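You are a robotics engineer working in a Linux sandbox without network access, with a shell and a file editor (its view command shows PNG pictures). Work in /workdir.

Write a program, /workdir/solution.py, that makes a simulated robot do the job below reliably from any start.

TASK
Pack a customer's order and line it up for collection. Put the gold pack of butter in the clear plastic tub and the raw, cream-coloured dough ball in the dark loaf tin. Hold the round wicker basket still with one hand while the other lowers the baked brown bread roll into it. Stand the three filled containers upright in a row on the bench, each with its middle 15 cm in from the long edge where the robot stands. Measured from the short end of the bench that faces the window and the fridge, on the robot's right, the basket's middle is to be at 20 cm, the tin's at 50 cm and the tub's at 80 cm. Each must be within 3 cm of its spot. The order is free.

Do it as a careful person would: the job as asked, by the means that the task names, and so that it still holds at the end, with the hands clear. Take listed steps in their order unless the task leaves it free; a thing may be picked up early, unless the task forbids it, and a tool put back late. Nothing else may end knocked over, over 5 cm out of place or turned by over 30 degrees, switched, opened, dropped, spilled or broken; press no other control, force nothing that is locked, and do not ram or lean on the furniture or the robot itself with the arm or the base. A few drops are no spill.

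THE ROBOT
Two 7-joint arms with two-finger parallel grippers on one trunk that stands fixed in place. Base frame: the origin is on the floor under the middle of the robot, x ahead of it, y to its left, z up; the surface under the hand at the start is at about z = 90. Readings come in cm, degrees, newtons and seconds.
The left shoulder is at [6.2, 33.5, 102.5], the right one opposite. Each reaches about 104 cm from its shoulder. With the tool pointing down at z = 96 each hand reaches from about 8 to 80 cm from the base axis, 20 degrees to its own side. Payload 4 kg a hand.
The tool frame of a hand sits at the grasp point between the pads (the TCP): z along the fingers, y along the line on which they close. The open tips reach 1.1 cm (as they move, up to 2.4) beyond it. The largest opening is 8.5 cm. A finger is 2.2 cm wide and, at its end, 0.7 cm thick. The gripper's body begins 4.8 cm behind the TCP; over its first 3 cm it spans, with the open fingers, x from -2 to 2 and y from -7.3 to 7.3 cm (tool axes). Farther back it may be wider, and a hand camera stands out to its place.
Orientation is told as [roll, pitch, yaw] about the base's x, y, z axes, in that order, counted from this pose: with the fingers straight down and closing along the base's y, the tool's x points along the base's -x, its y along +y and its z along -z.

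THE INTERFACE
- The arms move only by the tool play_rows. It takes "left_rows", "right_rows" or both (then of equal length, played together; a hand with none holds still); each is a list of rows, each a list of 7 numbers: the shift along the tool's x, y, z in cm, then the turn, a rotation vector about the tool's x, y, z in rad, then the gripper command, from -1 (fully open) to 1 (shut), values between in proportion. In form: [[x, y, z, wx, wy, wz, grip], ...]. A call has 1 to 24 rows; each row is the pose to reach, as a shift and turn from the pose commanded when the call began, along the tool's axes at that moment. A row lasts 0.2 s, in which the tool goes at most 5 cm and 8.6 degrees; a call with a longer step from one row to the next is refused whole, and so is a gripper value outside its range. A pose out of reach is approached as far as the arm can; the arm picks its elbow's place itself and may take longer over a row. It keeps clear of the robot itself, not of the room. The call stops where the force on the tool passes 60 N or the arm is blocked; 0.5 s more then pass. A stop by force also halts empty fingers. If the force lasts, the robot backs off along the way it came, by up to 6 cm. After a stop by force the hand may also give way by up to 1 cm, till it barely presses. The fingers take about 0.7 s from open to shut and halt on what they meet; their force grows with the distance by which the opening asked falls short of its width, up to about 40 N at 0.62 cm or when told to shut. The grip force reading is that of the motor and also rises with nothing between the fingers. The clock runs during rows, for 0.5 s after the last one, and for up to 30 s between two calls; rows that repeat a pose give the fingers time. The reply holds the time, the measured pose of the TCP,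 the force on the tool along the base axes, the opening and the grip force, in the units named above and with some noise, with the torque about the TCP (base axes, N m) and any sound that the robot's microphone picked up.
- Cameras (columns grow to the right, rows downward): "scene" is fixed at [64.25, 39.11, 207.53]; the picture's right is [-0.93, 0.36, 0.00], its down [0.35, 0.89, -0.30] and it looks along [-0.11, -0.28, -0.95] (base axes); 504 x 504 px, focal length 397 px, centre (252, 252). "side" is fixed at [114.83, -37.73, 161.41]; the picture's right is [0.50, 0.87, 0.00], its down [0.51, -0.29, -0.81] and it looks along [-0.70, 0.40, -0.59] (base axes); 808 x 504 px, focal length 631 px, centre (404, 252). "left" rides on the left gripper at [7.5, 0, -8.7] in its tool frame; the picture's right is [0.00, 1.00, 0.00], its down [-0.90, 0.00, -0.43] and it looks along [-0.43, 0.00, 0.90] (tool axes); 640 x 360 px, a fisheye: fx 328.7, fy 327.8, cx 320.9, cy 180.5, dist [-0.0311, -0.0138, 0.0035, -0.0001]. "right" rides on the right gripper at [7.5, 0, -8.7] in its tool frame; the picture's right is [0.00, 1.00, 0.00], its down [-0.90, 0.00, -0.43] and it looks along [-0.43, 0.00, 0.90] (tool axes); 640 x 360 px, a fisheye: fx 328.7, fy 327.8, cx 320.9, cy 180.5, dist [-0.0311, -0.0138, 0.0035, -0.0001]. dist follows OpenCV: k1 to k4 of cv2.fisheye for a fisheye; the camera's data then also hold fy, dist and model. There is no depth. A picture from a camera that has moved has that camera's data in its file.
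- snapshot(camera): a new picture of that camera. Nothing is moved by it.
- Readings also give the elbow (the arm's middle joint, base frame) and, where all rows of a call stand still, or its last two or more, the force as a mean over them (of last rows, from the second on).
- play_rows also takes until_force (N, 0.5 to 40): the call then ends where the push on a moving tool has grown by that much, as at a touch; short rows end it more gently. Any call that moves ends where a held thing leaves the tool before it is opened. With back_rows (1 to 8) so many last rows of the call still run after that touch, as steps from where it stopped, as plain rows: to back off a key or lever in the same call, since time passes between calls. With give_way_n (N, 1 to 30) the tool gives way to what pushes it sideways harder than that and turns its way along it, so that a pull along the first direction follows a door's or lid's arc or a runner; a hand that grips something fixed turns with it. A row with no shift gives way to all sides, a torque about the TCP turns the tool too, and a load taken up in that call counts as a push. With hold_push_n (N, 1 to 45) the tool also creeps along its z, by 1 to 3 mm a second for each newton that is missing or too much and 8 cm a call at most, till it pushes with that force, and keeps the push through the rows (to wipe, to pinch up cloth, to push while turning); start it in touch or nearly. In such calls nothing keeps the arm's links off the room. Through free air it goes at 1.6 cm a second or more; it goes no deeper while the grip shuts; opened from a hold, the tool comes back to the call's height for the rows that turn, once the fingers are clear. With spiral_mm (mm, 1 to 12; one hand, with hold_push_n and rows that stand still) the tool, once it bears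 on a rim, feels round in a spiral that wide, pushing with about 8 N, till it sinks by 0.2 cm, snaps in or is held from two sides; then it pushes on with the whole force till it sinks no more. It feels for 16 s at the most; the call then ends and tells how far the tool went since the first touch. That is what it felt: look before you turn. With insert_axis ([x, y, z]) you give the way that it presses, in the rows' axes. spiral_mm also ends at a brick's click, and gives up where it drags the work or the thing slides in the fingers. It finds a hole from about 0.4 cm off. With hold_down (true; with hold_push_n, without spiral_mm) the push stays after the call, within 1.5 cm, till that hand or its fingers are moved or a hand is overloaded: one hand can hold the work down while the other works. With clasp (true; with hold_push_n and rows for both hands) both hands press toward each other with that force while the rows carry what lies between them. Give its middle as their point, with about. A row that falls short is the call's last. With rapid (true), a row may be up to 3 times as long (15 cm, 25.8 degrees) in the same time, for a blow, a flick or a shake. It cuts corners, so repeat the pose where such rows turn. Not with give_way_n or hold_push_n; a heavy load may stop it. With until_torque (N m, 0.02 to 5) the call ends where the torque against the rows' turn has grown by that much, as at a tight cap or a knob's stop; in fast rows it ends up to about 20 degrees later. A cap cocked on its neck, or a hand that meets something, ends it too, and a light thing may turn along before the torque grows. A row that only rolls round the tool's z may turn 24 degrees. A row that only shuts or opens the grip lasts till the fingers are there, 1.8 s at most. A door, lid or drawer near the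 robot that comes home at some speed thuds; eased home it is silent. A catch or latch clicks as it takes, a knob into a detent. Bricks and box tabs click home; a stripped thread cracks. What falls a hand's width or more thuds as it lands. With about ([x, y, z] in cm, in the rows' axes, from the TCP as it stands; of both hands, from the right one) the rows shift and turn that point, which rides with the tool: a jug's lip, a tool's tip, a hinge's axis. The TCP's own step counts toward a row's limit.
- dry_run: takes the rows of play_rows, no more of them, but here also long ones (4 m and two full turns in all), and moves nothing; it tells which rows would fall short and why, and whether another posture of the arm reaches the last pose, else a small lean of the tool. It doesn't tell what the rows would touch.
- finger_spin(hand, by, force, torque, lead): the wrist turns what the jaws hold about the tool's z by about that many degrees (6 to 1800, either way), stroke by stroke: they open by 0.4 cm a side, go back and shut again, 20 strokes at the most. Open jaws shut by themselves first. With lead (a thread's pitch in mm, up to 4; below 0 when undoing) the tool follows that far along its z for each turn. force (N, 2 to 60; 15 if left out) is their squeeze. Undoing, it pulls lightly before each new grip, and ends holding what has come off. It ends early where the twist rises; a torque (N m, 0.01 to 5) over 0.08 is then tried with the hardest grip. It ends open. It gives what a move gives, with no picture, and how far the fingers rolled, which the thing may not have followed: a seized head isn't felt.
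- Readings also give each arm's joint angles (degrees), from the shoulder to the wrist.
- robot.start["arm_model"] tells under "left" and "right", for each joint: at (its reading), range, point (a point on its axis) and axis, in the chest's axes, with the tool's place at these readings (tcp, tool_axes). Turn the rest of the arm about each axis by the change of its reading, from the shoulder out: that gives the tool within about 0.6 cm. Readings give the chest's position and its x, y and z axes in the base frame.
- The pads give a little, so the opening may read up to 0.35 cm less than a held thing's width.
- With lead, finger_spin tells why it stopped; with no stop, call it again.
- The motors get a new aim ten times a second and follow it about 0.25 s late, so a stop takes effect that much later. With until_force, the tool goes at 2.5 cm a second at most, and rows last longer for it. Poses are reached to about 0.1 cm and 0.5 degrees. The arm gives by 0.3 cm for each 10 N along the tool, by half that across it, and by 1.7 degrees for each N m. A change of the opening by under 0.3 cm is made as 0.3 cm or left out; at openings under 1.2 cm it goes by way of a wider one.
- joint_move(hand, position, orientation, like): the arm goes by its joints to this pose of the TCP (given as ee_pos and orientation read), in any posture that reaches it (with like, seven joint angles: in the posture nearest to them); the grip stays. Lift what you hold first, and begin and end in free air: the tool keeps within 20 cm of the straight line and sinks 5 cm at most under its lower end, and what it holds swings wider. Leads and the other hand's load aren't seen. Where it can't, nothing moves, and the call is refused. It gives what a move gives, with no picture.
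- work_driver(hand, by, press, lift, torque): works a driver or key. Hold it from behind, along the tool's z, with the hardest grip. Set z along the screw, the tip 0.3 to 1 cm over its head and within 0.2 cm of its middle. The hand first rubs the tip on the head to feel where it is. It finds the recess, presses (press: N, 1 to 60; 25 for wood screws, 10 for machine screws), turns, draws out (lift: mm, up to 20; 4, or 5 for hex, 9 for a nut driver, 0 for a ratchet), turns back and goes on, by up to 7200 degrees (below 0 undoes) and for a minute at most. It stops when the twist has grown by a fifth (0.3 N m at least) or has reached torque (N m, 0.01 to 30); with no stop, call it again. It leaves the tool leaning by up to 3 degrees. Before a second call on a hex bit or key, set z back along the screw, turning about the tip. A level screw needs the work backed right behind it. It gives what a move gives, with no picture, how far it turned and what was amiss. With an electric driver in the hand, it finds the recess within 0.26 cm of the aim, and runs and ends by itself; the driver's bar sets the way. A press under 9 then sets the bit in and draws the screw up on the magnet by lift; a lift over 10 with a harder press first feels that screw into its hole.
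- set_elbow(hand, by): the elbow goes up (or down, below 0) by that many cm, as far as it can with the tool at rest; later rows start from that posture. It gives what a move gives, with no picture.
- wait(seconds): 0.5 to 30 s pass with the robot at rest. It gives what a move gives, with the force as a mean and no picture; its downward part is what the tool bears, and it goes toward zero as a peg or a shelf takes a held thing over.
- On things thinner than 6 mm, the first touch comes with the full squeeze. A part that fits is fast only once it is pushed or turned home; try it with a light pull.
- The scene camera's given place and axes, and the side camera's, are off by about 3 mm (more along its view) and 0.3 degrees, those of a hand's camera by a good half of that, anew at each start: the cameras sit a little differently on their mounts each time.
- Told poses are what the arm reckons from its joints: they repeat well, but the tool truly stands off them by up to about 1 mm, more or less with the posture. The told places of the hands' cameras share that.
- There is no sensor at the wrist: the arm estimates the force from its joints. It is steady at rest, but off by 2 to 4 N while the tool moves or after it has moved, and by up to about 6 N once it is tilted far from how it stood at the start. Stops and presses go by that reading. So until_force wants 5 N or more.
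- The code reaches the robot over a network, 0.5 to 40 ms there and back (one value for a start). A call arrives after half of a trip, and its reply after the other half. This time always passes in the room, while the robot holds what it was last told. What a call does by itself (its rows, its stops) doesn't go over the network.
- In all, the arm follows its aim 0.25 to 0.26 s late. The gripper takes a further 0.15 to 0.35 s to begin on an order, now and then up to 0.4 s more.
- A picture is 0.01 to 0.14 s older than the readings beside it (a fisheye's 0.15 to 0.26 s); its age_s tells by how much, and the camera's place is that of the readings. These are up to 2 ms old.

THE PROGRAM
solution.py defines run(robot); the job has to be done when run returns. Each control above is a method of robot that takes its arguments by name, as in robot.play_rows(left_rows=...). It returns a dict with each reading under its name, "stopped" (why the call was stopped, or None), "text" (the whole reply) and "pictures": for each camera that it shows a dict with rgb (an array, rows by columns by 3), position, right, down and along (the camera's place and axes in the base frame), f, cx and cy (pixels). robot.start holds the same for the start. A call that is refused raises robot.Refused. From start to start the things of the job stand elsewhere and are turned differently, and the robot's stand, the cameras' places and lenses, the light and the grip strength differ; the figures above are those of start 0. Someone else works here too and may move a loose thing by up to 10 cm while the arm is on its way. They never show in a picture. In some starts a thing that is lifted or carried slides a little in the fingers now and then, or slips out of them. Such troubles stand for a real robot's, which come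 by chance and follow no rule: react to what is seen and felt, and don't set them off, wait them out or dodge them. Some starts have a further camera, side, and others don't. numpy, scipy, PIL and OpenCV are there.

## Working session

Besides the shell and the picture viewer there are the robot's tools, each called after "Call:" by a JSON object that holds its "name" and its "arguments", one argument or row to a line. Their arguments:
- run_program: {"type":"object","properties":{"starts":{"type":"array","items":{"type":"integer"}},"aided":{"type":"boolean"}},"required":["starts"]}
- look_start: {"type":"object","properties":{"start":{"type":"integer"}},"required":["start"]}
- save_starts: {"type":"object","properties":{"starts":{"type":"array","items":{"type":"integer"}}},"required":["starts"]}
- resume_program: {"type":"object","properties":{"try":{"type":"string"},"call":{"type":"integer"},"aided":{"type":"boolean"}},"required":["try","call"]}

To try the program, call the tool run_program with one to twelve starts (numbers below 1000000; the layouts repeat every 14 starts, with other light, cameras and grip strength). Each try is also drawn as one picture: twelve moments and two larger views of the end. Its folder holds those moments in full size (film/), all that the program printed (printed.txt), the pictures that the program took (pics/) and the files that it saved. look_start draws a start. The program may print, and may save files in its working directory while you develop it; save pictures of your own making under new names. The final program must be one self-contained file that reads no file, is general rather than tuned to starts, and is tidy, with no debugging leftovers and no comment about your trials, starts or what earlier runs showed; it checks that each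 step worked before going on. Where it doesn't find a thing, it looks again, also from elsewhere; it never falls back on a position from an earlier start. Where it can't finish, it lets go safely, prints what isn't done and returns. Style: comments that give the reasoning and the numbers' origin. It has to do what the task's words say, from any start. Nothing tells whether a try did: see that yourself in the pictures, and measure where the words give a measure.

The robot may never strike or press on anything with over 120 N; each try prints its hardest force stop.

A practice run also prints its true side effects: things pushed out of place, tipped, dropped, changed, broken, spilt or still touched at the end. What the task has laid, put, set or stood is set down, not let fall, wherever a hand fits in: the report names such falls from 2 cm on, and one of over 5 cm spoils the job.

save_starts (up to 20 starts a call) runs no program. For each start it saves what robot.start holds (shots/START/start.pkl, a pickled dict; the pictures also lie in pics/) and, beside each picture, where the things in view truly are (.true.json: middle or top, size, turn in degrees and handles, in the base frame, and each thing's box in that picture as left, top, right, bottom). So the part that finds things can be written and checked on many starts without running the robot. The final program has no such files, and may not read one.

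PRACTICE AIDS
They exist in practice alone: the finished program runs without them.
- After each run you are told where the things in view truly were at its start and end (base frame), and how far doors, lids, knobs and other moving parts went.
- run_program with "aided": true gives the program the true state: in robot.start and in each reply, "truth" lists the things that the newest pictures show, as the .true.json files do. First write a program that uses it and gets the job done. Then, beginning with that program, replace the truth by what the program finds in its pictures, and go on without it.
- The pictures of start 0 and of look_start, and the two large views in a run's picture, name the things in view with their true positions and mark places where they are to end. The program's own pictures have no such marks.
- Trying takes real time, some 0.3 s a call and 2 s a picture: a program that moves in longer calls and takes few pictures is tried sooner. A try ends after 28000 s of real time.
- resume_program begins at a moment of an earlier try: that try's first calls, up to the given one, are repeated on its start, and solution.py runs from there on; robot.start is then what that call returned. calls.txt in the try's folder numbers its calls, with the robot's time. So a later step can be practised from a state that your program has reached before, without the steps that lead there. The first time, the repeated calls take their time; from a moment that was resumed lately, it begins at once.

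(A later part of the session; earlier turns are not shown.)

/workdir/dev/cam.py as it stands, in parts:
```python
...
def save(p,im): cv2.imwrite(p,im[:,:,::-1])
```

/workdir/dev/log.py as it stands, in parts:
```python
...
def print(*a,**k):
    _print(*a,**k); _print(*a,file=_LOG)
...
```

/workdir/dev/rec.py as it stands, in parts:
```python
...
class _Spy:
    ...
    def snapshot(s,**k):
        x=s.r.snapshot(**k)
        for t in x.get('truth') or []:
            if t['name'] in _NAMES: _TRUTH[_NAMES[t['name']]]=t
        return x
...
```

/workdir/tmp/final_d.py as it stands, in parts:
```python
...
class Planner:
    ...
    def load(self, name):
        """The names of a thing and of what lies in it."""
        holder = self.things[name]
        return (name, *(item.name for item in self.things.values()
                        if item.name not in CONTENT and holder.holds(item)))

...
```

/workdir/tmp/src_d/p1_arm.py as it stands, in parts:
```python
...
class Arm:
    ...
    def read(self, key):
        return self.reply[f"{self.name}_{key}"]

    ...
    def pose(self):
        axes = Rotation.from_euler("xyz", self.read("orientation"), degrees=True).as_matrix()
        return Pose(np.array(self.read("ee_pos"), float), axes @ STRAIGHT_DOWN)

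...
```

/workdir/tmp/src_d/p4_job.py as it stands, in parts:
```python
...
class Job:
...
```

```bash
cd /workdir; cp solution.py tmp/diag1.py; sh dev/mk.sh final; cmp solution.py tmp/final_d.py && echo same; cat src/p4_job.py
```

```text
1575 solution.py
same
# ------------------------------------------------------------------------------------------------
# Doing the job
# ------------------------------------------------------------------------------------------------

MOST_ROUNDS = 30    # the job takes six to eight steps when nothing goes wrong
# Least room, least contrast of clutter, and its height. A tight fit is taken only where nothing else
# is left; after that a faint patch is taken for shade, and last the hand feels its way down beside
# clutter that may be as flat as a scraper.
STANDARDS = ((1.0, 0.2, TALL_CLUTTER), (0.3, 0.2, TALL_CLUTTER),
             (0.3, 0.5, TALL_CLUTTER), (0.3, 0.5, 2.0))


def touch(thing):
    """The push that ends a move: twice the error of the reading, or less than dents soft food."""
    return 6.0 if thing.name in SOFT else 8.0


class Job:
    def __init__(self, robot):
        self.arms = (Arm(robot, "left"), Arm(robot, "right"))
        self.sight = Sight(robot, self.arms)
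        self.failed = []        # poses of the hand in steps that kept going wrong
        self.setbacks = 0       # since the last step that worked
        self.standard = STANDARDS[0]

    def planner(self, margin):
        sight, (_, contrast, height) = self.sight, self.standard
        clutter = sight.clutter.distances(contrast)
        return Planner(self.arms, sight.bench, sight.things, clutter, height, margin, self.failed)

    def next_step(self):
        for self.standard in STANDARDS if self.planner(0).undone() else ():
            planner = self.planner(self.standard[0])
            step = planner.useful() or planner.making_room()
            if step:
                return step
        return None

    def aimed(self, thing, pose):
        """A thing as the latest look shows it, and the pose that goes with it, if the plan holds."""
        if thing.name not in self.sight.sighted:
            raise Setback(f"the {thing.name} is not to be seen where it was")
        seen = self.sight.things[thing.name]
        # A soft thing is all but round, so its turn is hard to tell from afar.
        turned = abs(seen.yaw - thing.yaw) > (45 if thing.name in SOFT else 12)
        if seen.apart(thing) > 2.0 or turned or seen.stance != thing.stance:
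            raise Setback(f"the {thing.name} stands otherwise than was planned for")
        return seen, pose.carried(thing, seen)

    def approach(self, arm, thing, pose):
        """Bring the open hand close over a thing, looking on the way; gives both as corrected."""
        arm.travel(pose.hover(), thing.shape.gape)
        for names in ([thing.name], LOOKS):     # at the last moment everything is looked at
            self.sight.inspect(arm, names)
            thing, pose = self.aimed(thing, pose)
            if self.planner(0).merit(arm, pose[None], thing.shape.gape, [thing]) == -np.inf:
                raise Setback(f"there is no room to take the {thing.name} as planned")
            arm.move(pose.backed(6.0), step=2.0)
        return thing, pose

    def take(self, arm, thing, pose):
        shape, soft = thing.shape, thing.name in SOFT
        self.sight.doubt(thing)
        if arm.feel(pose, touch(thing)) > 0.7:
            raise Setback(f"the hand met something on its way to the {thing.name}")
        opening = arm.grip(shape.squeeze, keep_tips=soft)
        width = shape.wall or 2 * shape.half[1]     # the pads give by up to 0.35 cm
        if not arm.holding() or not (soft or width - 0.45 < opening < width + 0.6):
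            raise Setback(f"the fingers didn't close on the {thing.name}")
        self.sight.expect(thing.handled)

    def set_down(self, arm, thing, place):
        """Lower what is held until it stands; gives by how much that was too early."""
        if thing.name not in SOFT:
            return arm.feel(place.raised(-0.25), touch(thing))      # a little too deep, to touch
        # A soft thing creeps down in the grip by about 0.5 cm. Its light touch may be no more than
        # a brush against a wall, so it is tried once more.
        early = arm.feel(place.raised(0.4), touch(thing))
        return arm.feel(place.raised(0.4), touch(thing)) if early > 0.7 else early

    def let_go(self, arm, thing):
        arm.grip(max(arm.asked, thing.shape.release))
        arm.withdraw()

    def deliver(self, step, high, via, over):
        """Take a held thing to its place; gives the step as it was carried out."""
        arm, thing = step.arm, step.thing
        arm.move(high, step=1.5)
        if not arm.holding():
            raise Setback(f"the {thing.name} didn't come along")
        arm.move(over, level=True, via=via, step=2.5)
        if step.into and not step.helper:
            load = arm.pose.points(closed_on(thing, step.pick).local(thing.hull()))
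            self.sight.inspect(arm, [step.into.name], load)
            into, over = self.aimed(step.into, over)
            step = step.following(into, None)
            arm.move(over, step=1.5)
        if step.helper and not step.helper.holding():
            raise Setback(f"the {step.into.name} is no longer held")
        if step.into:
            self.sight.doubt(step.into)
        # A thing that has slid in the fingers stands early, a container's rim by up to 3.5 cm.
        if self.set_down(arm, thing, step.place) > (3.5 if thing.name in CONTENT else 2.0):
            raise Setback(f"the {thing.name} met something on its way down")
        return step

    def put_back(self, step, high, via):
        """Return a thing the way it came; if that is barred, lower it where it is."""
        arm, pick = step.arm, closed_on(step.thing, step.pick)
        if not arm.holding():
            return
        with suppress(Setback):
            arm.move(arm.pose.raised(max(0, high.at[2] - arm.pose.at[2])), step=1.5)
            ahead, back = (np.linalg.norm(arm.pose.at - end.at) for end in (step.place, high))
            arm.move(high, level=True, via=via if ahead < back else None, step=2.5)
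        with suppress(Setback):
            if arm.holding():
                self.set_down(arm, step.thing, arm.pose.raised(pick.at[2] - arm.pose.at[2]))

    def carry(self, step):
        arm = step.arm
        if step.helper:
            step = step.following(*self.approach(step.helper, step.into, step.hold))
            step.helper.raise_elbow()
            self.take(step.helper, step.into, step.hold)
        elif step.into:     # the container is measured while nothing blocks the view
            arm.travel(step.place.hover())
            self.sight.inspect(arm, [step.into.name])
            step = step.following(self.aimed(step.into, step.place)[0], None)
        thing, pick = self.approach(arm, step.thing, step.pick)
        step = replace(step, thing=thing, pick=pick)
        planner = self.planner(0)
        if step.into:
            still = step.helper or not step.into.differs(planner.things[step.into.name], 1.1)
        else:
            still = planner.free(step.goal, 0)
        way = still and planner.way(step)
        if not way:
            raise Setback(f"the way for the {thing.name} has changed")
        self.take(arm, thing, pick)
        try:
            step = self.deliver(step, *way)
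        except Setback:
            self.put_back(step, *way[:2])
            raise
        self.let_go(arm, thing)
        self.sight.expect(step.goal)
        arm.move(step.place.hover())
        self.sight.inspect(arm, [thing.name, step.into and step.into.name])

    def attempt(self, step):
        try:
            self.carry(step)
            self.setbacks = 0
        except Setback as reason:
            print(f"Trying anew: {reason}.")
            self.setbacks += 1
            if self.setbacks > 1:       # a single one is mostly chance, not the fault of the poses
                self.failed += [step.pick, step.place]
            self.let_go(step.arm, step.thing)
        if step.helper:
            self.let_go(step.helper, step.into)

    def run(self):
        sight, surveyed = self.sight, True
        sight.survey()
        if sight.bench is None:
            print("Nothing is done: the bench's edges are not to be seen.")
            return
        for _ in range(MOST_ROUNDS):
            step = self.next_step()
            if step:
                self.attempt(step)
                sight.update()
            elif surveyed:
                break
            # Look closely over everything before the job is left, when a thing has gone missing,
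            # and when one setback follows another.
            surveyed = not step or not sight.sighted.issuperset(sight.things) or self.setbacks > 1
            if surveyed:
                sight.survey()
        unseen = [f"the {name} is not to be seen" for name in LOOKS if name not in sight.sighted]
        for what in self.planner(0).undone(3.0) + unseen:
            print(f"Not done: {what}.")


def run(robot):
    Job(robot).run()
```

```bash
cd /workdir; cat src/p0_head.py src/p1_arm.py; sed -n 150,175p runs/034_start162/calls.txt | cut -c1-220; cat runs/034_start162/printed.txt
```

```text
"""Pack an order (butter in the tub, dough in the tin, roll in the basket) and line it up.

The program goes round one loop: look at the bench, plan the next step that is possible with room
to spare, look at its things from close by, do the step, and look again. No step relies on an
earlier one having worked, so a thing that was moved or has slipped is simply dealt with anew.

Lengths are in cm, angles in degrees, forces in N, places in the robot's base frame.
"""
from contextlib import suppress
from dataclasses import dataclass, replace
from functools import cache
from typing import Callable

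import cv2
import numpy as np
from scipy import ndimage
from scipy.spatial.distance import cdist
from scipy.spatial.transform import Rotation

# ------------------------------------------------------------------------------------------------
# The job and its things
# ------------------------------------------------------------------------------------------------

BENCH_Z = 90.0                                          # from the robot's description
CONTENT = {"basket": "roll", "tin": "dough", "tub": "butter"}
FROM_END = {"basket": 20.0, "tin": 50.0, "tub": 80.0}   # from the task
FROM_EDGE = 15.0                                        # from the task
ON_SPOT = 1.5       # the task allows 3 cm; the rest is left for errors of the cameras
FLOOR = 0.7         # thickness of a container's bottom
TALL_CLUTTER = 4.7  # other things on the bench are taken to be as tall as a rolling pin
WIDEST = 8.5        # the gripper's largest opening
UP = np.array([0.0, 0.0, 1.0])


@dataclass(frozen=True)
class Shape:
    """A thing's measured body: a rectangle with rounded corners, drawn up to its height."""
    half: tuple         # half length and half width
    corner: float       # radius of the corners
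    height: float
    gape: float         # the opening of the fingers to come down on it,
    squeeze: float      # the one that is asked for to hold it,
    release: float      # and the one to let it go
    wall: float = 0.0   # containers: thickness at the rim
    flare: float = 0.0  # containers: slope of the wall
    pinch: float = 0.0  # containers: lean of the fingers at which it hangs level from its rim
    dome: float = 0.0   # soft things: radius by which the upper edge is rounded
    belly: float = 1.3  # soft things: the height at which they are widest

    @property
    def held(self):
        """The opening while it is held."""
        return self.wall or self.squeeze


SHAPES = {
    # A container is pinched by its rim, with 1.15 cm between the rim and each open pad.
    "basket": Shape((8.8, 8.8), 8.8, 6.3, 3.1, 0.0, 3.1, wall=0.8, flare=15, pinch=15),
    "tub": Shape((8.8, 8.1), 3.0, 10.0, 4.0, 0.0, 4.0, wall=1.7, flare=8, pinch=8),
    # The tin's rolled rim is a hinge between the pads; it stops sagging where the outer
    # fingertip meets the wall, some 10 degrees beyond the wall's own slope.
    "tin": Shape((12.5, 6.5), 1.5, 7.0, 3.3, 0.0, 3.3, wall=1.0, flare=13, pinch=22),
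    # 0.6 cm less than its width gives 20 N or more, eight times its weight. Opened any wider than
    # this to let it go, the finger links would jam in the tub.
    "butter": Shape((5.0, 3.1), 0.2, 4.0, 8.0, 5.6, 6.8),
    "butter on its side": Shape((5.0, 2.0), 0.2, 6.2, 6.5, 3.4, 4.8),   # as it may land if it slips
    "butter on its end": Shape((3.1, 2.0), 0.2, 10.0, 6.5, 3.4, 4.8),
    # These squeezes stay under the 7 N that dent soft food. Dough yields, so it needs more.
    "roll": Shape((4.45, 4.45), 4.45, 5.4, WIDEST, 6.6, WIDEST, dome=3.0),
    "roll upside down": Shape((4.45, 4.45), 4.45, 5.2, WIDEST, 6.6, WIDEST, dome=1.3, belly=3.8),
    "dough": Shape((4.7, 4.2), 4.2, 4.8, WIDEST, 6.0, WIDEST, dome=2.5),
    # Dough stays much as the fingers have pressed it, so from then on its size is measured.
    "dough, squeezed": Shape((5.1, 3.5), 3.5, 5.0, WIDEST, 5.5, WIDEST, dome=2.5),
}
SQUEEZED, UPSIDE_DOWN = ", squeezed", " upside down"
SOFT = ("roll", "dough")
OPAQUE = ("tin", "basket")


def heading(angle):
    """Unit vectors in the bench's plane, as (..., 3)."""
    angle = np.radians(angle)
    return np.stack([np.cos(angle), np.sin(angle), np.zeros_like(angle)], -1)


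def turn(axis, angle):
    """Rotation matrices about unit axes."""
    return Rotation.from_rotvec(np.radians(angle)[..., None] * np.asarray(axis)).as_matrix()


def wrap(angle, period=360.0):
    return (angle + period / 2) % period - period / 2


def rounded_box(x, y, half, corner):
    """Signed distance to a rounded rectangle round the origin, negative inside."""
    dx, dy = np.abs(x) - half[0] + corner, np.abs(y) - half[1] + corner
    outside = np.hypot(np.maximum(dx, 0), np.maximum(dy, 0))
    return outside + np.minimum(np.maximum(dx, dy), 0) - corner


def evenly(loop, count):
    """So many rows at even distances along a closed line; its first two columns are x and y."""
    loop = np.vstack([loop, loop[:1]])
    along = np.r_[0, np.cumsum(np.linalg.norm(np.diff(loop[:, :2], axis=0), axis=1))]
    at = np.linspace(0, along[-1], count, endpoint=False)
    return np.stack([np.interp(at, along, column) for column in loop.T], -1)


def outline(half, corner, spacing):
    """Evenly spaced points on a rounded rectangle and their outward normals."""
    normals = heading(np.concatenate([np.linspace(a, a + 90, 24) for a in (0, 90, 180, 270)]))[:, :2]
    signs = np.repeat([[1, 1], [-1, 1], [-1, -1], [1, -1]], 24, axis=0)
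    points = signs * (np.array(half) - corner) + corner * normals
    length = 4 * sum(half) - (8 - 2 * np.pi) * corner
    even = evenly(np.hstack([points, normals]), max(8, round(length / spacing)))
    return even[:, :2], even[:, 2:]


def slab(side, above):
    """Distance to an upright body, from the distances beside it and above it."""
    return (np.hypot(np.maximum(side, 0), np.maximum(above, 0))
            + np.minimum(np.maximum(side, above), 0))


@dataclass(frozen=True)
class Thing:
    name: str
    x: float
    y: float
    yaw: float = 0.0            # direction of its length
    foot: float = BENCH_Z
    stance: str = ""            # where it doesn't lie or look as usual
    half: tuple = None          # of squeezed dough: its half length and half width as they are seen

    @property
    def shape(self):
        shape = SHAPES[self.name + self.stance]
        if self.half:   # 1.2 cm under its width holds it with 2 N; more would make it too long
            squeeze = min(shape.squeeze, 2 * self.half[1] - 1.2)
            return replace(shape, half=self.half, corner=self.half[1], squeeze=squeeze)
        return shape

    @property
    def handled(self):
        """As it is once the fingers have closed on it."""
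        return replace(self, stance=SQUEEZED) if self.name == "dough" else self

    @property
    def base(self):
        return np.array([self.x, self.y, self.foot])

    @property
    def axes(self):
        return turn(UP, self.yaw)

    def apart(self, other):
        return float(np.hypot(self.x - other.x, self.y - other.y))

    def beside(self, points):
        """Distance of points from its outline as seen from above."""
        local = (points - self.base) @ self.axes
        return rounded_box(local[..., 0], local[..., 1], self.shape.half, self.shape.corner)

    def distance(self, points):
        """Distance of points from its body; a container counts as its wall alone."""
        shape, side, up = self.shape, self.beside(points), points[..., 2] - self.foot
        if not shape.wall:
            return slab(side + shape.dome, up - shape.height + shape.dome) - shape.dome
        sin, cos = np.sin(np.radians(shape.flare)), np.cos(np.radians(shape.flare))
        side, up = side + shape.wall / 2, up - shape.height + shape.wall / 2
        return np.hypot(side * cos - up * sin, np.maximum(side * sin + up * cos, 0)) - shape.wall / 2

    def hull(self):
        """Points round its bottom, its middle and its top."""
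        shape = self.shape
        points, normals = outline(shape.half, shape.corner, 2.0)
        taper = np.tan(np.radians(shape.flare)) * shape.height
        rings = [np.c_[points - inset * normals, np.full(len(points), part * shape.height)]
                 for part, inset in ((0, taper), (0.5, taper / 2), (1, shape.dome * 0.7))]
        return np.vstack(rings) @ self.axes.T + self.base

    def holds(self, item):
        return self.name in CONTENT and self.beside(item.base) < -2.5   # its wall and a bit

    def overlaps(self, other, gap):
        return min(self.beside(other.hull()).min(), other.beside(self.base)) < gap

    def differs(self, other, by):
        """Whether their outlines lie further apart than this, on the whole."""
        points = outline(other.shape.half, other.shape.corner, 1.0)[0]
        gaps = self.beside(other.base + points @ other.axes[:, :2].T)
        gap = max(np.sqrt(np.mean(gaps ** 2)), 0.7 * self.apart(other))     # equal for round things
        return self.stance != other.stance or gap > by


def rearranged(things, moved):
    """The things by name once one of them has moved, together with whatever lies in it."""
    old, result = things.get(moved.name, moved), {**things, moved.name: moved}
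    for item in things.values():
        if item.name not in CONTENT and old.holds(item):
            x, y, _ = moved.base + moved.axes @ old.axes.T @ (item.base - old.base)
            result[item.name] = replace(item, x=x, y=y, yaw=item.yaw + moved.yaw - old.yaw)
    return result


@dataclass(frozen=True)
class Bench:
    corner: np.ndarray      # the near corner on the robot's right
    yaw: float              # direction from the near edge into the bench

    def inside(self, points):
        """How far points lie inside the two edges that are within the robot's reach."""
        return ((points - self.corner) @ turn(UP, self.yaw))[..., :2].min(-1)

    def spot(self, name):
        x, y, _ = self.corner + turn(UP, self.yaw) @ [FROM_EDGE, FROM_END[name], 0]
        return Thing(name, x, y, self.yaw)


class Setback(Exception):
    """A step can't go on as planned; the bench has to be looked at again."""


# ------------------------------------------------------------------------------------------------
# The arms
# ------------------------------------------------------------------------------------------------

UPPER_ARM, FOREARM, HAND = 42.1, 31.4, 30.9     # joint to joint in the robot's arm model
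STRAIGHT_DOWN = np.diag([-1.0, 1.0, -1.0])      # the tool's axes at orientation [0, 0, 0]
TRAVEL_Z = BENCH_Z + 16.0       # the fingertips then pass 3.5 cm over the tub, the tallest thing
PADS = 12                       # the first so many of hand_balls() are the finger pads


@dataclass(frozen=True)
class Pose:
    """Place (..., 3) and axes (..., 3, 3) of a tool; one pose or an array of them."""
    at: np.ndarray
    axes: np.ndarray

    def __getitem__(self, index):
        return Pose(self.at[index], self.axes[index])

    def __len__(self):
        return len(self.at)

    def raised(self, by):
        return Pose(self.at + np.asarray(by)[..., None] * UP, self.axes)

    def backed(self, by):
        return Pose(self.at - np.asarray(by)[..., None] * self.axes[..., 2], self.axes)

    def hover(self):
        """Drawn back along the fingers to the travelling height, and far enough for an overview."""
        return self.backed(np.maximum(13.0, (self.at[..., 2] - TRAVEL_Z) / self.axes[..., 2, 2]))

    def carried(self, start, end):
        """The pose that keeps its hold on a thing which goes from start to end."""
        spin = end.axes @ start.axes.T
        return Pose(end.base + (self.at - start.base) @ spin.T, spin @ self.axes)

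    def points(self, local):
        return self.at[..., None, :] + local @ np.swapaxes(self.axes, -1, -2)

    def local(self, points):
        return (points - self.at) @ self.axes


def stacked(poses):
    return Pose(np.stack([pose.at for pose in poses]), np.stack([pose.axes for pose in poses]))


def pitched(yaw, pitch):
    """Tool axes with both fingers equally high; a positive pitch lowers the camera's side."""
    return turn(UP, yaw) @ turn([0, 1, 0], -np.asarray(pitch)) @ STRAIGHT_DOWN


def tip_reach(opening):
    """How far the fingertips stand beyond the TCP: they swing on 5.7 cm links, 1.1 to 2.4 cm."""
    return np.sqrt(5.7 ** 2 - (opening / 2 - 0.6) ** 2) - 3.27


def hand_balls(opening):
    """Balls (middles, radii) that cover the hand, in tool axes; measured from its outline."""
    tip, pad = tip_reach(opening), opening / 2 + 0.6
    knuckle = np.array([pad + 1.4, tip - 4.7])
    crank = np.array([5.4 + 0.08 * opening, -6.3 - 0.27 * opening])
    sides = (-1, 1)
    balls = [(0.5 * a, b * pad, tip - z, 0.65) for a in sides for b in sides for z in (0.6, 1.8, 3.0)]
    for y, z in np.linspace(knuckle, crank, 3):
        balls += [(0.8 * a, b * y, z, 1.05) for a in sides for b in sides]
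    for b in sides:
        balls += [(0, 1.5 * b, -6.8, 2.0),          # palm
                  (7.9, 0.8 * b, -9.7, 1.95),       # camera
                  (5.8, 2.4 * b, -16.5, 2.4),       # housing on the wrist
                  (-4.4, 0, -10.2 + b, 1.75)]       # box opposite the camera
    balls += [(5, 0, -11.5, 1.5), (0, 0, -12, 3.9)] + [(0, 0, z, 4.8) for z in (-17, -22, -27, -31)]
    balls = np.array(balls, float)
    return balls[:, :3], balls[:, 3]


class Arm:
    """One arm: what it reaches, and its moves in the base frame."""

    def __init__(self, robot, name):
        self.robot, self.name = robot, name
        self.side = 1 if name == "left" else -1
        joints = robot.start["arm_model"][name]["point"]
        self.shoulder = np.array([*joints[0][:2], joints[1][2]]) + robot.start["chest position"]
        self.reply = robot.start
        self.asked = WIDEST
        # At rest the hand is by its shoulder, out of the other's way, and looks over the bench.
        self.rest = Pose(self.shoulder + [24.0, self.side * 4.0, 19.0], pitched(self.side * 35.0, 0))

    def read(self, key):
        return self.reply[f"{self.name}_{key}"]

    @property
    def pose(self):
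        axes = Rotation.from_euler("xyz", self.read("orientation"), degrees=True).as_matrix()
        return Pose(np.array(self.read("ee_pos"), float), axes @ STRAIGHT_DOWN)

    def posture(self, pose):
        """With the elbow up: the wrist's bearing and distance, the forearm's direction, and the
        last joint's twist, counted from the gap in its range."""
        reach = pose.at - HAND * pose.axes[..., 2] - self.shoulder
        far = np.linalg.norm(reach, axis=-1)
        bearing = np.degrees(np.arctan2(reach[..., 1], reach[..., 0]))
        cosine = (far ** 2 + FOREARM ** 2 - UPPER_ARM ** 2) / (2 * far * FOREARM)
        rise = (np.arcsin(reach[..., 2] / far) - np.arccos(np.clip(cosine, -1, 1)))[..., None]
        forearm = np.cos(rise) * heading(bearing) + np.sin(rise) * UP
        hinge = np.cross(forearm, pose.axes[..., 2])
        twist = np.arctan2(-(hinge * pose.axes[..., 0]).sum(-1), (hinge * pose.axes[..., 1]).sum(-1))
        return bearing, far, forearm, self.side * np.degrees(twist) % 360

    def slack(self, pose):
        """Room to the ends of the joints' ranges, as cm at the tool; negative is out of reach.

        The elbow is straight at 73.5 cm and folded at 24 cm, the wrist bends by 117 degrees and
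        the last joint stops 5 degrees short of its gap. A margin is kept from each."""
        _, far, forearm, twist = self.posture(pose)
        bend = np.degrees(np.arccos(np.clip((forearm * pose.axes[..., 2]).sum(-1), -1, 1)))
        return np.min([72.0 - far, far - 28.0, (112 - bend) / 3, (bend - 20) / 3,
                       (160 - np.abs(twist - 180)) / 4], axis=0)

    def balls(self, pose, opening, elbow=None):
        """Balls that cover the hand, the forearm and the upper arm at one pose."""
        middles, radii = hand_balls(opening)
        wrist = pose.at - HAND * pose.axes[:, 2]
        elbow = wrist - FOREARM * self.posture(pose)[2] if elbow is None else elbow
        links = np.vstack([np.linspace(wrist, elbow, 6), np.linspace(elbow, self.shoulder, 7)])
        return np.vstack([pose.points(middles), links]), np.r_[radii, np.full(len(links), 7.0)]

    def yaw_and_lean(self, pose):
        """Split the tool's axes into a yaw, taken the way round that the last joint can go, and a
        lean (rotation vector) that follows it."""
        along = pose.axes[:, 2]
        axis = np.cross(-UP, along)
        lean = axis / max(np.linalg.norm(axis), 1e-9) * np.arccos(np.clip(-along[2], -1, 1))
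        across = Rotation.from_rotvec(-lean).apply(pose.axes[:, 1])
        bearing, _, _, twist = self.posture(pose)
        about = bearing + self.side * twist
        return about + wrap(np.degrees(np.arctan2(-across[0], across[1])) - about), lean

    def between(self, start, end, level=False, via=None, step=3.5):
        """Poses from start to end in steps that a row may take. With level, the lean turns along
        with the yaw, so that a held thing stays as level as it was."""
        (yaw0, lean0), (yaw1, lean1) = self.yaw_and_lean(start), self.yaw_and_lean(end)
        if level:
            lean0, lean1 = turn(UP, -yaw0) @ lean0, turn(UP, -yaw1) @ lean1
        corners = np.array([start.at, (start.at + end.at) / 2 if via is None else via, end.at])
        along = np.r_[0, np.cumsum(np.linalg.norm(np.diff(corners, axis=0), axis=1) + 1e-6)]
        angle = abs(yaw1 - yaw0) + np.degrees(np.linalg.norm(lean1 - lean0))
        count = int(max(along[-1] / step, angle / 7.0)) + 1     # a row may turn by 8.6 degrees
        part = np.arange(1, count + 1) / count
        at = np.stack([np.interp(part * along[-1], along, column) for column in corners.T], -1)
        yaws = turn(UP, yaw0 + part * (yaw1 - yaw0))
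        leans = Rotation.from_rotvec(lean0 + part[:, None] * (lean1 - lean0)).as_matrix()
        return Pose(at, (yaws @ leans if level else leans @ yaws) @ STRAIGHT_DOWN)

    def play(self, steps, **options):
        """Play rows of (shift, turn); the reason comes back if the call was stopped."""
        grip = 1 - 2 * self.asked / WIDEST
        rows = [[*map(float, step), grip] for step in steps]
        try:
            self.reply = self.robot.play_rows(**{f"{self.name}_rows": rows}, **options)
        except self.robot.Refused as refusal:
            return f"a move was refused ({refusal})"
        return self.reply["stopped"]

    def follow(self, path, **options):
        for first in range(0, len(path), 24):       # a call takes 24 rows
            now, part = self.pose, path[first:first + 24]
            turns = Rotation.from_matrix(now.axes.T @ part.axes).as_rotvec()
            steps = np.c_[now.local(part.at), turns]
            # Where the arm fell short, the way on from there is longer than a row may be.
            if np.linalg.norm(steps[0, :3]) > 4.9 or np.linalg.norm(steps[0, 3:]) > 0.148:
                return "the arm fell short"
            stopped = self.play(steps, **options)
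            if stopped:
                return stopped
        return None

    def move(self, end, level=False, via=None, step=3.5):
        """Go to a pose through free air, and make sure of being there."""
        for _ in range(3):
            stopped = self.follow(self.between(self.pose, end, level, via, step))
            if stopped and stopped != "the arm fell short":
                raise Setback(stopped)
            via, now = None, self.pose
            askew = np.degrees(Rotation.from_matrix(now.axes.T @ end.axes).magnitude())
            if np.linalg.norm(now.at - end.at) < 0.8 and askew < 2.5:
                return
        raise Setback(f"the {self.name} hand doesn't get to its pose")

    def feel(self, end, force):
        """Go straight to a pose until something pushes back; gives the distance left to go."""
        stopped = self.follow(self.between(self.pose, end, step=0.9), until_force=force)
        if stopped and "left the tool" in stopped:
            raise Setback(stopped)
        return float(np.linalg.norm(self.pose.at - end.at))

    def grip(self, opening, keep_tips=False):
        """Set the fingers and give them time. With keep_tips the hand draws back by as much as
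        the closing fingers lengthen, so that they don't press their thing into the bench."""
        back = tip_reach(opening) - tip_reach(self.asked) if keep_tips else 0.0
        self.asked = opening
        self.play([[0, 0, -back * part, 0, 0, 0] for part in (0.3, 0.7, 1, 1, 1, 1)])
        return self.read("opening")

    def holding(self):
        """Whether something is between the fingers. Empty ones read up to 0.5 N, and dough yields
        until it gives little more, so a low reading is taken again, and then with a tighter grip."""
        def felt():
            return self.read("finger_force") > 0.7 and self.read("opening") > 0.3

        if not felt():
            self.reply = self.robot.wait(seconds=0.5)
        if not felt():
            self.grip(max(self.asked - 0.5, 0.0))
        return felt()

    def raise_elbow(self):
        """Bring the elbow to the top, where the plans take it to be; the arm may let it sag inward."""
        with suppress(self.robot.Refused):
            self.reply = self.robot.set_elbow(hand=self.name, by=15)

    def withdraw(self):
        """Draw the empty hand back along its fingers, up to the travelling height."""
        now = self.pose
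        if now.at[2] < TRAVEL_Z - 1:
            back = now.backed((now.at[2] - TRAVEL_Z) / now.axes[2, 2])
            self.follow(self.between(now, back, step=2.0))

    def travel(self, end, opening=WIDEST):
        """Take the empty hand over everything on the bench to a pose that is as high."""
        self.withdraw()
        self.asked = opening
        self.move(end)

    def visit(self, end):
        """Travel to a pose where it doesn't matter much if the hand falls short."""
        if np.linalg.norm(self.pose.at - end.at) > 2:
            with suppress(Setback):
                self.travel(end)

    def retire(self):
        """Go to rest. With the upper arm upright, the first and the third joint lie on one axis and
        can wind up against each other, which costs reach; high over the bench this is undone."""
        self.visit(self.rest)
        angles = self.read("joint angles")
        if abs(angles[0]) > 60 and np.linalg.norm(self.pose.at - self.rest.at) < 2:
            with suppress(self.robot.Refused):
                self.reply = self.robot.joint_move(
                    hand=self.name, position=self.read("ee_pos"), orientation=self.read("orientation"),
                    like=[0, angles[1], 0, angles[3], 0, *angles[5:]])


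150 229.4 s play_rows
151 230.4 s wait
152 230.4 s snapshot
153 230.5 s snapshot
154 232.4 s play_rows
155 233.4 s wait
156 233.4 s snapshot
157 233.5 s snapshot
158 235.7 s play_rows
159 238.6 s play_rows
160 240.8 s play_rows
161 242.7 s play_rows
162 246.0 s play_rows
163 247.0 s wait
164 247.1 s snapshot
165 247.1 s snapshot
166 248.2 s play_rows
167 249.2 s wait
168 251.2 s play_rows
169 253.5 s play_rows
170 254.6 s play_rows
171 259.9 s play_rows
172 263.0 s play_rows
173 264.1 s wait
174 264.1 s snapshot
175 264.1 s snapshot
Trying anew: the basket stands otherwise than was planned for.
Trying anew: stopped in row 1 (right hand): the held thing left the tool; the commanded pose is now the measured one.
```

```bash
cd /workdir; cat > solution.py <<'EOF'
def run(robot):
    r=robot.start
    def show(r,t): print(t,r['time'],r['right_ee_pos'],r['right_opening'],r['right_finger_force'],r['stopped'])
    show(r,'start')
    g=1-2*5.2/8.5
    r=robot.play_rows(right_rows=[[0,0,0,0,0,0,g]]*3); show(r,'row')
    for i in range(12):
        r=robot.wait(seconds=0.5); show(r,'wait')
    robot.snapshot(camera='right')
EOF
```

```text
(no output)
```

Call:
{"name": "resume_program", "arguments": {
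  "try": "034_start162",
  "call": 162
}}

```text
start 162: the program ran to its end; ended at 261 s after 14 calls; force stops 0; side effects: dough is still touched; picture: runs/036_start162/film.png
truly, at the start (base frame, cm): butter pack middle [64.1, 34.6, 92.0], turned 179.0 degrees; dough tub middle [62.0, 22.0, 95.0], turned 180.0 degrees; dough ball middle [73.2, -12.9, 92.1]; loaf tin middle [44.7, 0.8, 93.5], turned 180.0 degrees; proving basket middle [55.2, -18.0, 93.2], turned -165.0 degrees; bread roll middle [37.0, -24.6, 92.3]; bowl scraper middle [45.0, 44.7, 90.2], turned 180.0 degrees
truly, at the end (base frame, cm): butter pack middle [64.1, 34.6, 92.0], turned 179.0 degrees; dough tub middle [62.0, 22.0, 95.0], turned 180.0 degrees; bench top top [91.0, 48.0, 90.0], turned 180.0 degrees; dough ball middle [40.3, -5.3, 100.1]; loaf tin middle [40.0, -5.6, 93.5], turned -180.0 degrees; proving basket middle [39.2, -35.7, 93.2], turned -166.0 degrees; bread roll middle [39.1, -36.0, 92.9]; bowl scraper middle [45.0, 44.7, 90.2], turned 180.0 degrees; dough scraper middle [76.4, 8.1, 90.8], turned 161.0 degrees
start 246.0 [40.15, -5.36, 102.02] 6.08 2.0 None
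row 248.3 [40.17, -5.37, 102.07] 5.28 2.5 None
wait 249.3 [40.17, -5.37, 102.06] 5.28 2.0 None
wait 250.4 [40.17, -5.37, 102.06] 5.28 1.8 None
wait 251.4 [40.17, -5.37, 102.06] 5.28 1.8 None
wait 252.4 [40.17, -5.37, 102.06] 5.28 1.6 None
wait 253.4 [40.17, -5.37, 102.06] 5.28 1.6 None
wait 254.4 [40.17, -5.37, 102.06] 5.28 1.2 None
wait 255.4 [40.17, -5.37, 102.06] 5.28 1.8 None
wait 256.5 [40.17, -5.37, 102.06] 5.28 1.9 None
wait 257.5 [40.17, -5.37, 102.06] 5.28 1.4 None
wait 258.5 [40.17, -5.37, 102.06] 5.28 1.6 None
wait 259.5 [40.17, -5.37, 102.06] 5.28 1.4 None
wait 260.5 [40.17, -5.37, 102.06] 5.28 1.9 None
```

```bash
cd /workdir; ls runs/036_start162 runs/036_start162/pics runs/035_start162/pics; python3 - <<'EOF'
from PIL import Image
import glob
a=sorted(glob.glob('runs/035_start162/pics/*right.png'))
b=sorted(glob.glob('runs/036_start162/pics/*right.png'))
print(a,b)
ims=[Image.open(p).convert('RGB') for p in (a[0],a[1],b[0],b[-1])]
W,H=ims[0].size
S=Image.new('RGB',(2*W,2*H))
for i,im in enumerate(ims): S.paste(im,((i%2)*W,(i//2)*H))
S.save('tmp/a.png')
EOF
for s in 033_start140 033_start141 033_start143 033_start149; do echo $s; head -3 runs/$s/calls.txt; wc -l runs/$s/calls.txt; done
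```

```text
runs/035_start162/pics:
192_right.json
192_right.png
195_right.json
195_right.png
199_right.json
199_right.png
203_right.json
203_right.png
206_right.json
206_right.png

runs/036_start162:
calls.txt
film
film.png
pics
printed.txt
solution.py

runs/036_start162/pics:
206_right.json
206_right.png
['runs/035_start162/pics/192_right.png', 'runs/035_start162/pics/195_right.png', 'runs/035_start162/pics/199_right.png', 'runs/035_start162/pics/203_right.png', 'runs/035_start162/pics/206_right.png'] ['runs/036_start162/pics/206_right.png']
033_start140
1 1.0 s play_rows
2 2.0 s wait
3 2.0 s snapshot
265 runs/033_start140/calls.txt
033_start141
1 1.2 s play_rows
2 2.2 s wait
3 2.2 s snapshot
247 runs/033_start141/calls.txt
033_start143
1 1.5 s play_rows
2 2.5 s wait
3 2.5 s snapshot
241 runs/033_start143/calls.txt
033_start149
1 5.4 s play_rows
2 10.7 s play_rows
3 12.1 s play_rows
273 runs/033_start149/calls.txt
```

View /workdir/tmp/a.png

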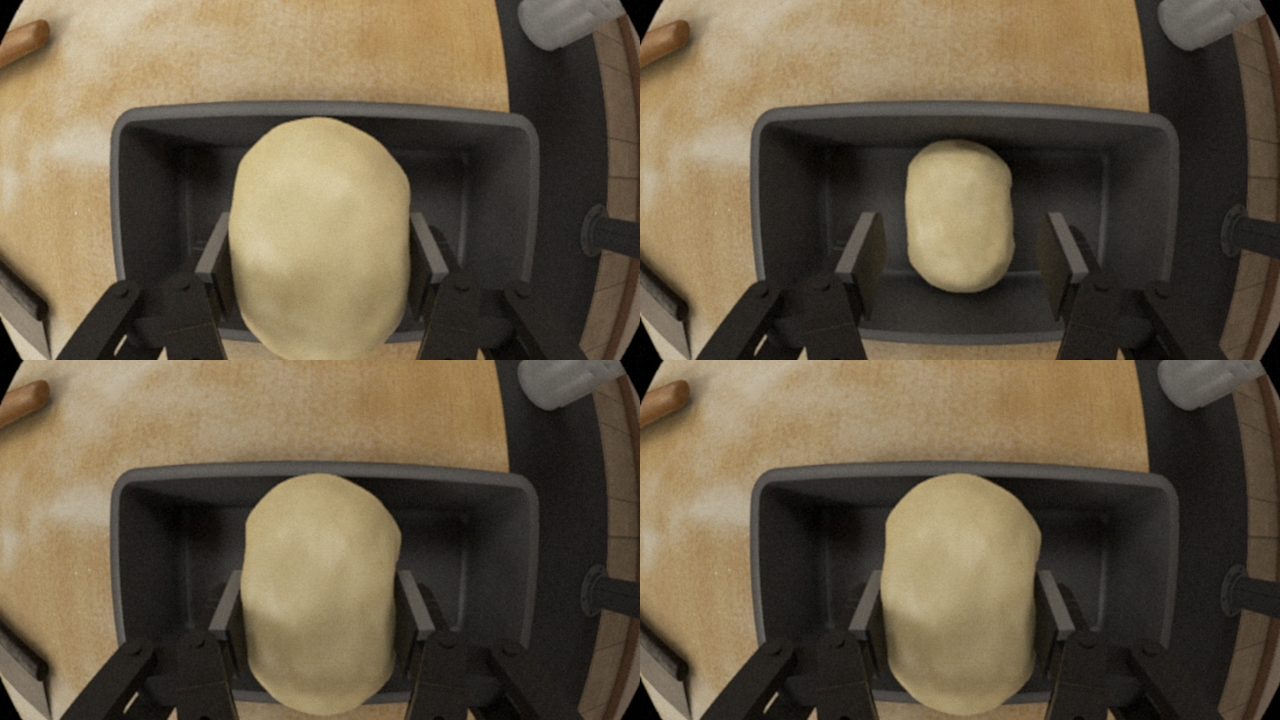

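```bash
cd /workdir; python3 - <<'EOF'
import glob,json,os,numpy as np
from PIL import Image
for s in (140,141,143,144,146,147,149):
    d=f'runs/033_start{s}'
    out=[]
    for p in sorted(glob.glob(d+'/pics/*.png')):
        if not(p.endswith('right.png') or p.endswith('left.png')): continue
        im=np.array(Image.open(p).convert('RGB')).astype(float)
        pa=im[260:330,280:360].reshape(-1,3); m=pa.mean(0); ring=im[120:135,130:160].mean((0,1))
        j=json.load(open(p[:-4]+'.json'))
        if m[0]>110 and m[1]/m[0]>0.85 and m[2]/m[0]<0.8 and pa.std(0).mean()<22 and im[200:300,140:180].mean()<90: out.append((os.path.basename(p),m.round(),[ (k,j[k]) for k in j if 'time' in k or 'call' in k]))
    print(s,out)
EOF
cat runs/033_start140/pics/$(ls runs/033_start140/pics | grep json | sed -n 30p); ls runs/033_start140/pics | grep png | tr '\n' ' '
```

```text
140 [('015_right.png', array([119., 106.,  88.]), []), ('021_right.png', array([129., 114.,  94.]), []), ('039_right.png', array([129., 114.,  94.]), []), ('092_right.png', array([128., 113.,  93.]), []), ('097_right.png', array([146., 124.,  88.]), []), ('101_right.png', array([143., 123.,  89.]), []), ('123_right.png', array([134., 118.,  97.]), []), ('151_right.png', array([130., 115.,  94.]), []), ('158_left.png', array([199., 181., 146.]), []), ('171_left.png', array([157., 144., 109.]), []), ('186_right.png', array([122., 107.,  88.]), []), ('201_right.png', array([131., 115.,  95.]), []), ('228_right.png', array([132., 116.,  96.]), []), ('262_right.png', array([123., 108.,  89.]), []), ('276_right.png', array([112., 100.,  83.]), []), ('282_right.png', array([128., 113.,  92.]), []), ('287_right.png', array([132., 117.,  96.]), [])]
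141 [('003_left.png', array([210., 196., 161.]), []), ('154_right.png', array([207., 176., 124.]), []), ('167_right.png', array([202., 180., 131.]), []), ('217_left.png', array([209., 183., 133.]), []), ('258_right.png', array([151., 128., 103.]), [])]
143 [('146_right.png', array([232., 205., 153.]), []), ('163_right.png', array([208., 187., 139.]), []), ('171_right.png', array([223., 196., 147.]), [])]
144 [('015_right.png', array([132., 115.,  95.]), []), ('122_right.png', array([185., 159., 117.]), []), ('132_right.png', array([168., 143., 109.]), []), ('160_right.png', array([169., 144., 109.]), []), ('163_right.png', array([201., 173., 125.]), []), ('167_right.png', array([213., 188., 141.]), []), ('180_right.png', array([176., 157., 116.]), []), ('188_right.png', array([206., 179., 130.]), []), ('206_left.png', array([190., 166., 128.]), []), ('229_left.png', array([210., 189., 149.]), []), ('271_right.png', array([135., 117.,  97.]), []), ('282_right.png', array([172., 147., 112.]), [])]
146 [('015_right.png', array([141., 120.,  97.]), []), ('057_left.png', array([212., 184., 135.]), []), ('111_right.png', array([212., 185., 140.]), []), ('167_right.png', array([201., 172., 124.]), []), ('171_right.png', array([193., 171., 130.]), []), ('184_right.png', array([160., 140., 101.]), []), ('192_right.png', array([208., 178., 129.]), []), ('278_right.png', array([146., 125., 101.]), [])]
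147 [('015_right.png', array([160., 136., 109.]), []), ('145_right.png', array([207., 177., 126.]), []), ('177_right.png', array([201., 173., 123.]), []), ('202_right.png', array([218., 186., 133.]), []), ('267_right.png', array([214., 189., 143.]), []), ('291_right.png', array([211., 187., 142.]), [])]
149 [('019_right.png', array([134., 115.,  98.]), []), ('169_right.png', array([204., 182., 142.]), []), ('198_right.png', array([138., 118., 101.]), []), ('288_right.png', array([143., 122., 105.]), [])]
{"position": [126.24, -53.33, 196.39], "right": [0.5568, 0.8307, 0.0], "down": [0.5672, -0.3802, -0.7306], "along": [-0.6069, 0.4068, -0.6828], "f": 692.4, "cx": 404.0, "cy": 252.0, "age_s": 0.06}000_left.png 000_right.png 000_scene.png 000_side.png 003_left.png 007_left.png 011_right.png 015_right.png 018_scene.png 019_side.png 020_left.png 021_right.png 025_left.png 032_right.png 036_scene.png 037_side.png 038_left.png 039_right.png 044_left.png 045_scene.png 048_left.png 049_scene.png 059_right.png 060_scene.png 063_right.png 064_scene.png 078_right.png 079_scene.png 089_scene.png 090_side.png 091_left.png 092_right.png 097_right.png 098_scene.png 101_right.png 102_scene.png 115_right.png 116_scene.png 120_scene.png 121_side.png 122_left.png 123_right.png 127_left.png 128_scene.png 131_left.png 132_scene.png 144_left.png 145_scene.png 148_scene.png 149_side.png 150_left.png 151_right.png 154_left.png 155_scene.png 158_left.png 159_scene.png 162_left.png 163_scene.png 171_left.png 172_scene.png 179_left.png 180_scene.png 183_scene.png 184_side.png 185_left.png 186_right.png 189_left.png 190_scene.png 193_left.png 194_scene.png 198_scene.png 199_side.png 200_left.png 201_right.png 204_left.png 205_scene.png 208_left.png 209_scene.png 221_left.png 222_scene.png 225_scene.png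 226_side.png 227_left.png 228_right.png 231_left.png 232_scene.png 235_left.png 236_scene.png 239_left.png 240_scene.png 247_left.png 248_scene.png 255_left.png 256_scene.png 259_scene.png 260_side.png 261_left.png 262_right.png 265_left.png 268_left.png 272_right.png 276_right.png 279_scene.png 280_side.png 281_left.png 282_right.png 284_scene.png 285_side.png 286_left.png 287_right.png 
```

```bash
cd /workdir; cat > dev/hold.py <<'EOF'
class Done(BaseException): pass
_set=Job.set_down
def set_down(self,arm,thing,place):
    if thing.name=='dough':
        print('over the tin', arm.reply['time'], arm.name, arm.pose.at, arm.read('finger_force'), 'place', place.at)
        for i in range(20):
            arm.reply=arm.robot.wait(seconds=0.5)
            print(round(arm.reply['time'],1), arm.read('opening'), arm.read('finger_force'))
            if i in (0,5,10,19): arm.robot.snapshot(camera=arm.name)
        raise Done
    return _set(self,arm,thing,place)
Job.set_down=set_down
_take=Job.take
def take(self,arm,thing,pose):
    _take(self,arm,thing,pose)
    if thing.name=='dough': print('took',arm.reply['time'],arm.pose.at,arm.read('finger_force'))
Job.take=take
def run(robot):
    try: Job(robot).run()
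    except Done: pass
EOF
cat src/p0_head.py src/p1_arm.py src/p3a_view.py src/p3b_match.py src/p3c_sight.py src/p2_plan.py src/p4_job.py dev/hold.py > solution.py
grep -n "SOFT\|dough" src/p2_plan.py; for s in 140 141 143 146; do echo $s; awk '{print $1,$2,$4}' runs/033_start$s/calls.txt | sed -n 110,150p | tr '\n' ';'; echo; done
```

```text
15:        else:   # off its middle the tin hangs askew, but dough in it may leave no other place
33:    if thing.name in SOFT:
46:    return pose.backed(tip_reach(shape.squeeze) - tip_reach(shape.gape)) if thing.name in SOFT else pose
211:        if thing.name == "dough":       # across its narrow side, which just fits between the fingers
213:        if thing.name == "dough" or thing.stance == UPSIDE_DOWN:
218:        # Butter has to come down as level as it lay. A soft lump settles by itself, but the dough
223:                  - ((tipped / 6) ** 2 if thing.name == "dough" else tipped / 12))
224:        merits[tipped > (16 if thing.name in SOFT else 0)] = -np.inf
268:        for name in empty:      # dough lies where the tin is pinched, so the tin is filled at its spot
309:            return (spot.apart(self.things[spot.name]) + 6 * (spot.name in SOFT)
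140
110 177.8 snapshot;111 179.4 play_rows;112 180.4 wait;113 180.4 snapshot;114 180.5 snapshot;115 182.3 play_rows;116 185.3 play_rows;117 187.7 play_rows;118 188.4 play_rows;119 189.9 play_rows;120 191.2 play_rows;121 193.8 play_rows;122 195.5 play_rows;123 196.2 play_rows;124 197.3 wait;125 197.3 snapshot;126 197.4 snapshot;127 203.2 play_rows;128 204.2 wait;129 204.2 snapshot;130 204.3 snapshot;131 204.3 snapshot;132 204.4 snapshot;133 209.7 play_rows;134 210.8 wait;135 210.8 snapshot;136 210.8 snapshot;137 214.6 play_rows;138 215.7 wait;139 215.7 snapshot;140 215.7 snapshot;141 217.8 play_rows;142 218.9 wait;143 218.9 snapshot;144 218.9 snapshot;145 220.8 play_rows;146 223.8 play_rows;147 225.6 play_rows;148 228.3 play_rows;149 232.3 play_rows;150 233.4 wait;
141
110 168.8 play_rows;111 171.8 play_rows;112 174.1 play_rows;113 174.8 play_rows;114 176.1 play_rows;115 177.8 play_rows;116 180.1 play_rows;117 181.9 play_rows;118 182.6 play_rows;119 183.6 wait;120 183.7 snapshot;121 183.7 snapshot;122 189.3 play_rows;123 190.4 wait;124 190.4 snapshot;125 190.4 snapshot;126 190.5 snapshot;127 190.6 snapshot;128 198.4 play_rows;129 201.5 play_rows;130 202.5 wait;131 202.6 snapshot;132 202.6 snapshot;133 205.4 play_rows;134 206.5 wait;135 206.5 snapshot;136 206.6 snapshot;137 208.5 play_rows;138 209.6 wait;139 209.6 snapshot;140 209.7 snapshot;141 211.7 play_rows;142 214.8 play_rows;143 216.6 play_rows;144 218.5 play_rows;145 221.9 play_rows;146 223.0 wait;147 223.0 snapshot;148 223.1 snapshot;149 224.1 play_rows;150 227.9 play_rows;
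143
110 164.2 play_rows;111 165.5 play_rows;112 168.5 play_rows;113 170.3 play_rows;114 171.8 play_rows;115 172.9 wait;116 172.9 snapshot;117 172.9 snapshot;118 178.6 play_rows;119 179.6 wait;120 179.6 snapshot;121 179.7 snapshot;122 179.8 snapshot;123 179.8 snapshot;124 186.6 play_rows;125 187.6 wait;126 187.6 snapshot;127 187.7 snapshot;128 193.3 play_rows;129 194.3 wait;130 194.4 snapshot;131 194.4 snapshot;132 197.1 play_rows;133 198.1 wait;134 198.2 snapshot;135 198.2 snapshot;136 200.0 play_rows;137 203.0 play_rows;138 204.8 play_rows;139 206.7 play_rows;140 210.8 play_rows;141 211.9 wait;142 211.9 snapshot;143 212.0 snapshot;144 213.0 play_rows;145 216.8 play_rows;146 218.9 play_rows;147 221.0 play_rows;148 221.7 play_rows;149 222.8 wait;150 222.8 snapshot;
146
110 169.9 snapshot;111 170.0 snapshot;112 175.3 play_rows;113 176.7 play_rows;114 177.7 wait;115 177.7 snapshot;116 177.7 snapshot;117 177.7 snapshot;118 177.8 snapshot;119 185.7 play_rows;120 186.7 wait;121 186.7 snapshot;122 186.7 snapshot;123 188.2 play_rows;124 189.2 wait;125 189.2 snapshot;126 189.2 snapshot;127 191.2 play_rows;128 194.2 play_rows;129 196.3 play_rows;130 197.2 play_rows;131 198.7 play_rows;132 199.9 play_rows;133 202.0 play_rows;134 203.7 play_rows;135 204.4 play_rows;136 205.4 wait;137 205.4 snapshot;138 205.4 snapshot;139 211.1 play_rows;140 212.2 wait;141 212.2 snapshot;142 212.2 snapshot;143 212.2 snapshot;144 212.2 snapshot;145 217.5 play_rows;146 218.5 wait;147 218.5 snapshot;148 218.6 snapshot;149 224.0 play_rows;150 225.0 wait;
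```

```bash
cd /workdir; cp solution.py tmp/hold_full.py; cat > solution.py <<'EOF'
def run(robot):
    r=robot.start
    h='left' if r['left_ee_pos'][2]<r['right_ee_pos'][2] else 'right'
    print(h,r['time'],r[h+'_ee_pos'],r[h+'_opening'],r[h+'_finger_force'])
    robot.snapshot(camera=h)
    out=[]
    for i in range(20):
        r=robot.wait(seconds=0.5); out.append(r[h+'_finger_force'])
        if i in (4,10,19): robot.snapshot(camera=h)
    print(r['time'],out)
EOF
```

```text
(no output)
```

Call:
{"name": "resume_program", "arguments": {
  "try": "033_start140",
  "call": 149
}}

```text
start 140: the program ran to its end; ended at 253 s after 24 calls; force stops 0; side effects: dough is still touched; picture: runs/037_start140/film.png
truly, at the start (base frame, cm): butter pack middle [47.1, 59.6, 92.0], turned 167.0 degrees; dough tub middle [63.3, 31.8, 95.0], turned -91.0 degrees; bench top top [91.0, 53.0, 90.0], turned 180.0 degrees; dough ball middle [73.2, -7.9, 92.1]; loaf tin middle [52.5, -2.7, 93.5], turned 180.0 degrees; proving basket middle [57.0, -23.0, 93.2], turned 180.0 degrees; bread roll middle [39.7, -31.1, 92.3]
truly, at the end (base frame, cm): butter pack middle [47.1, 59.6, 92.0], turned 167.0 degrees; dough tub middle [63.3, 31.8, 95.0], turned -91.0 degrees; bench top top [91.0, 53.0, 90.0], turned 180.0 degrees; dough ball middle [40.7, -0.4, 100.1]; loaf tin middle [40.6, -0.3, 93.5], turned 180.0 degrees; proving basket middle [40.0, -30.3, 93.2], turned -179.0 degrees; bread roll middle [40.1, -30.3, 92.9]; dough scraper middle [76.4, 13.1, 90.8], turned 161.0 degrees
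left 232.3 [40.63, 0.08, 101.63] 6.04 1.1
253.1 [1.1, 1.6, 1.5, 2.0, 1.5, 2.3, 1.6, 1.1, 0.7, 1.8, 1.6, 1.4, 1.7, 1.5, 1.2, 1.3, 1.4, 1.1, 1.4, 0.8]
```

Call:
{"name": "resume_program", "arguments": {
  "try": "033_start141",
  "call": 145
}}

```text
start 141: the program ran to its end; ended at 243 s after 24 calls; force stops 0; side effects: dough is still touched; picture: runs/038_start141/film.png
truly, at the start (base frame, cm): butter pack middle [42.6, 50.6, 92.0], turned 84.0 degrees; dough tub middle [62.5, 22.4, 95.0], turned 106.0 degrees; bench top top [91.0, 43.0, 90.0], turned -180.0 degrees; dough ball middle [73.2, -17.9, 92.1]; loaf tin middle [46.9, -9.8, 93.5], turned -180.0 degrees; proving basket middle [55.3, -33.4, 93.2], turned 91.0 degrees; bread roll middle [36.6, -34.2, 92.3]; bowl scraper middle [45.0, 39.7, 90.2], turned -180.0 degrees
truly, at the end (base frame, cm): butter pack middle [42.6, 50.6, 92.0], turned 84.0 degrees; dough tub middle [62.5, 22.4, 95.0], turned 106.0 degrees; bench top top [91.0, 43.0, 90.0], turned -180.0 degrees; dough ball middle [40.0, -10.6, 99.6]; loaf tin middle [40.0, -10.7, 93.5], turned -180.0 degrees; proving basket middle [39.9, -40.3, 93.2], turned 93.0 degrees; bread roll middle [39.7, -40.6, 92.9]; bowl scraper middle [45.0, 39.7, 90.2], turned -180.0 degrees; dough scraper middle [76.3, 3.1, 90.8], turned 161.0 degrees
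right 221.9 [39.95, -10.47, 101.97] 6.08 1.9
242.7 [1.3, 1.5, 1.5, 1.5, 1.8, 1.2, 1.3, 1.1, 1.0, 1.0, 1.1, 0.8, 0.6, 0.8, 1.0, 0.4, 0.5, 0.3, 1.1, 1.4]
```

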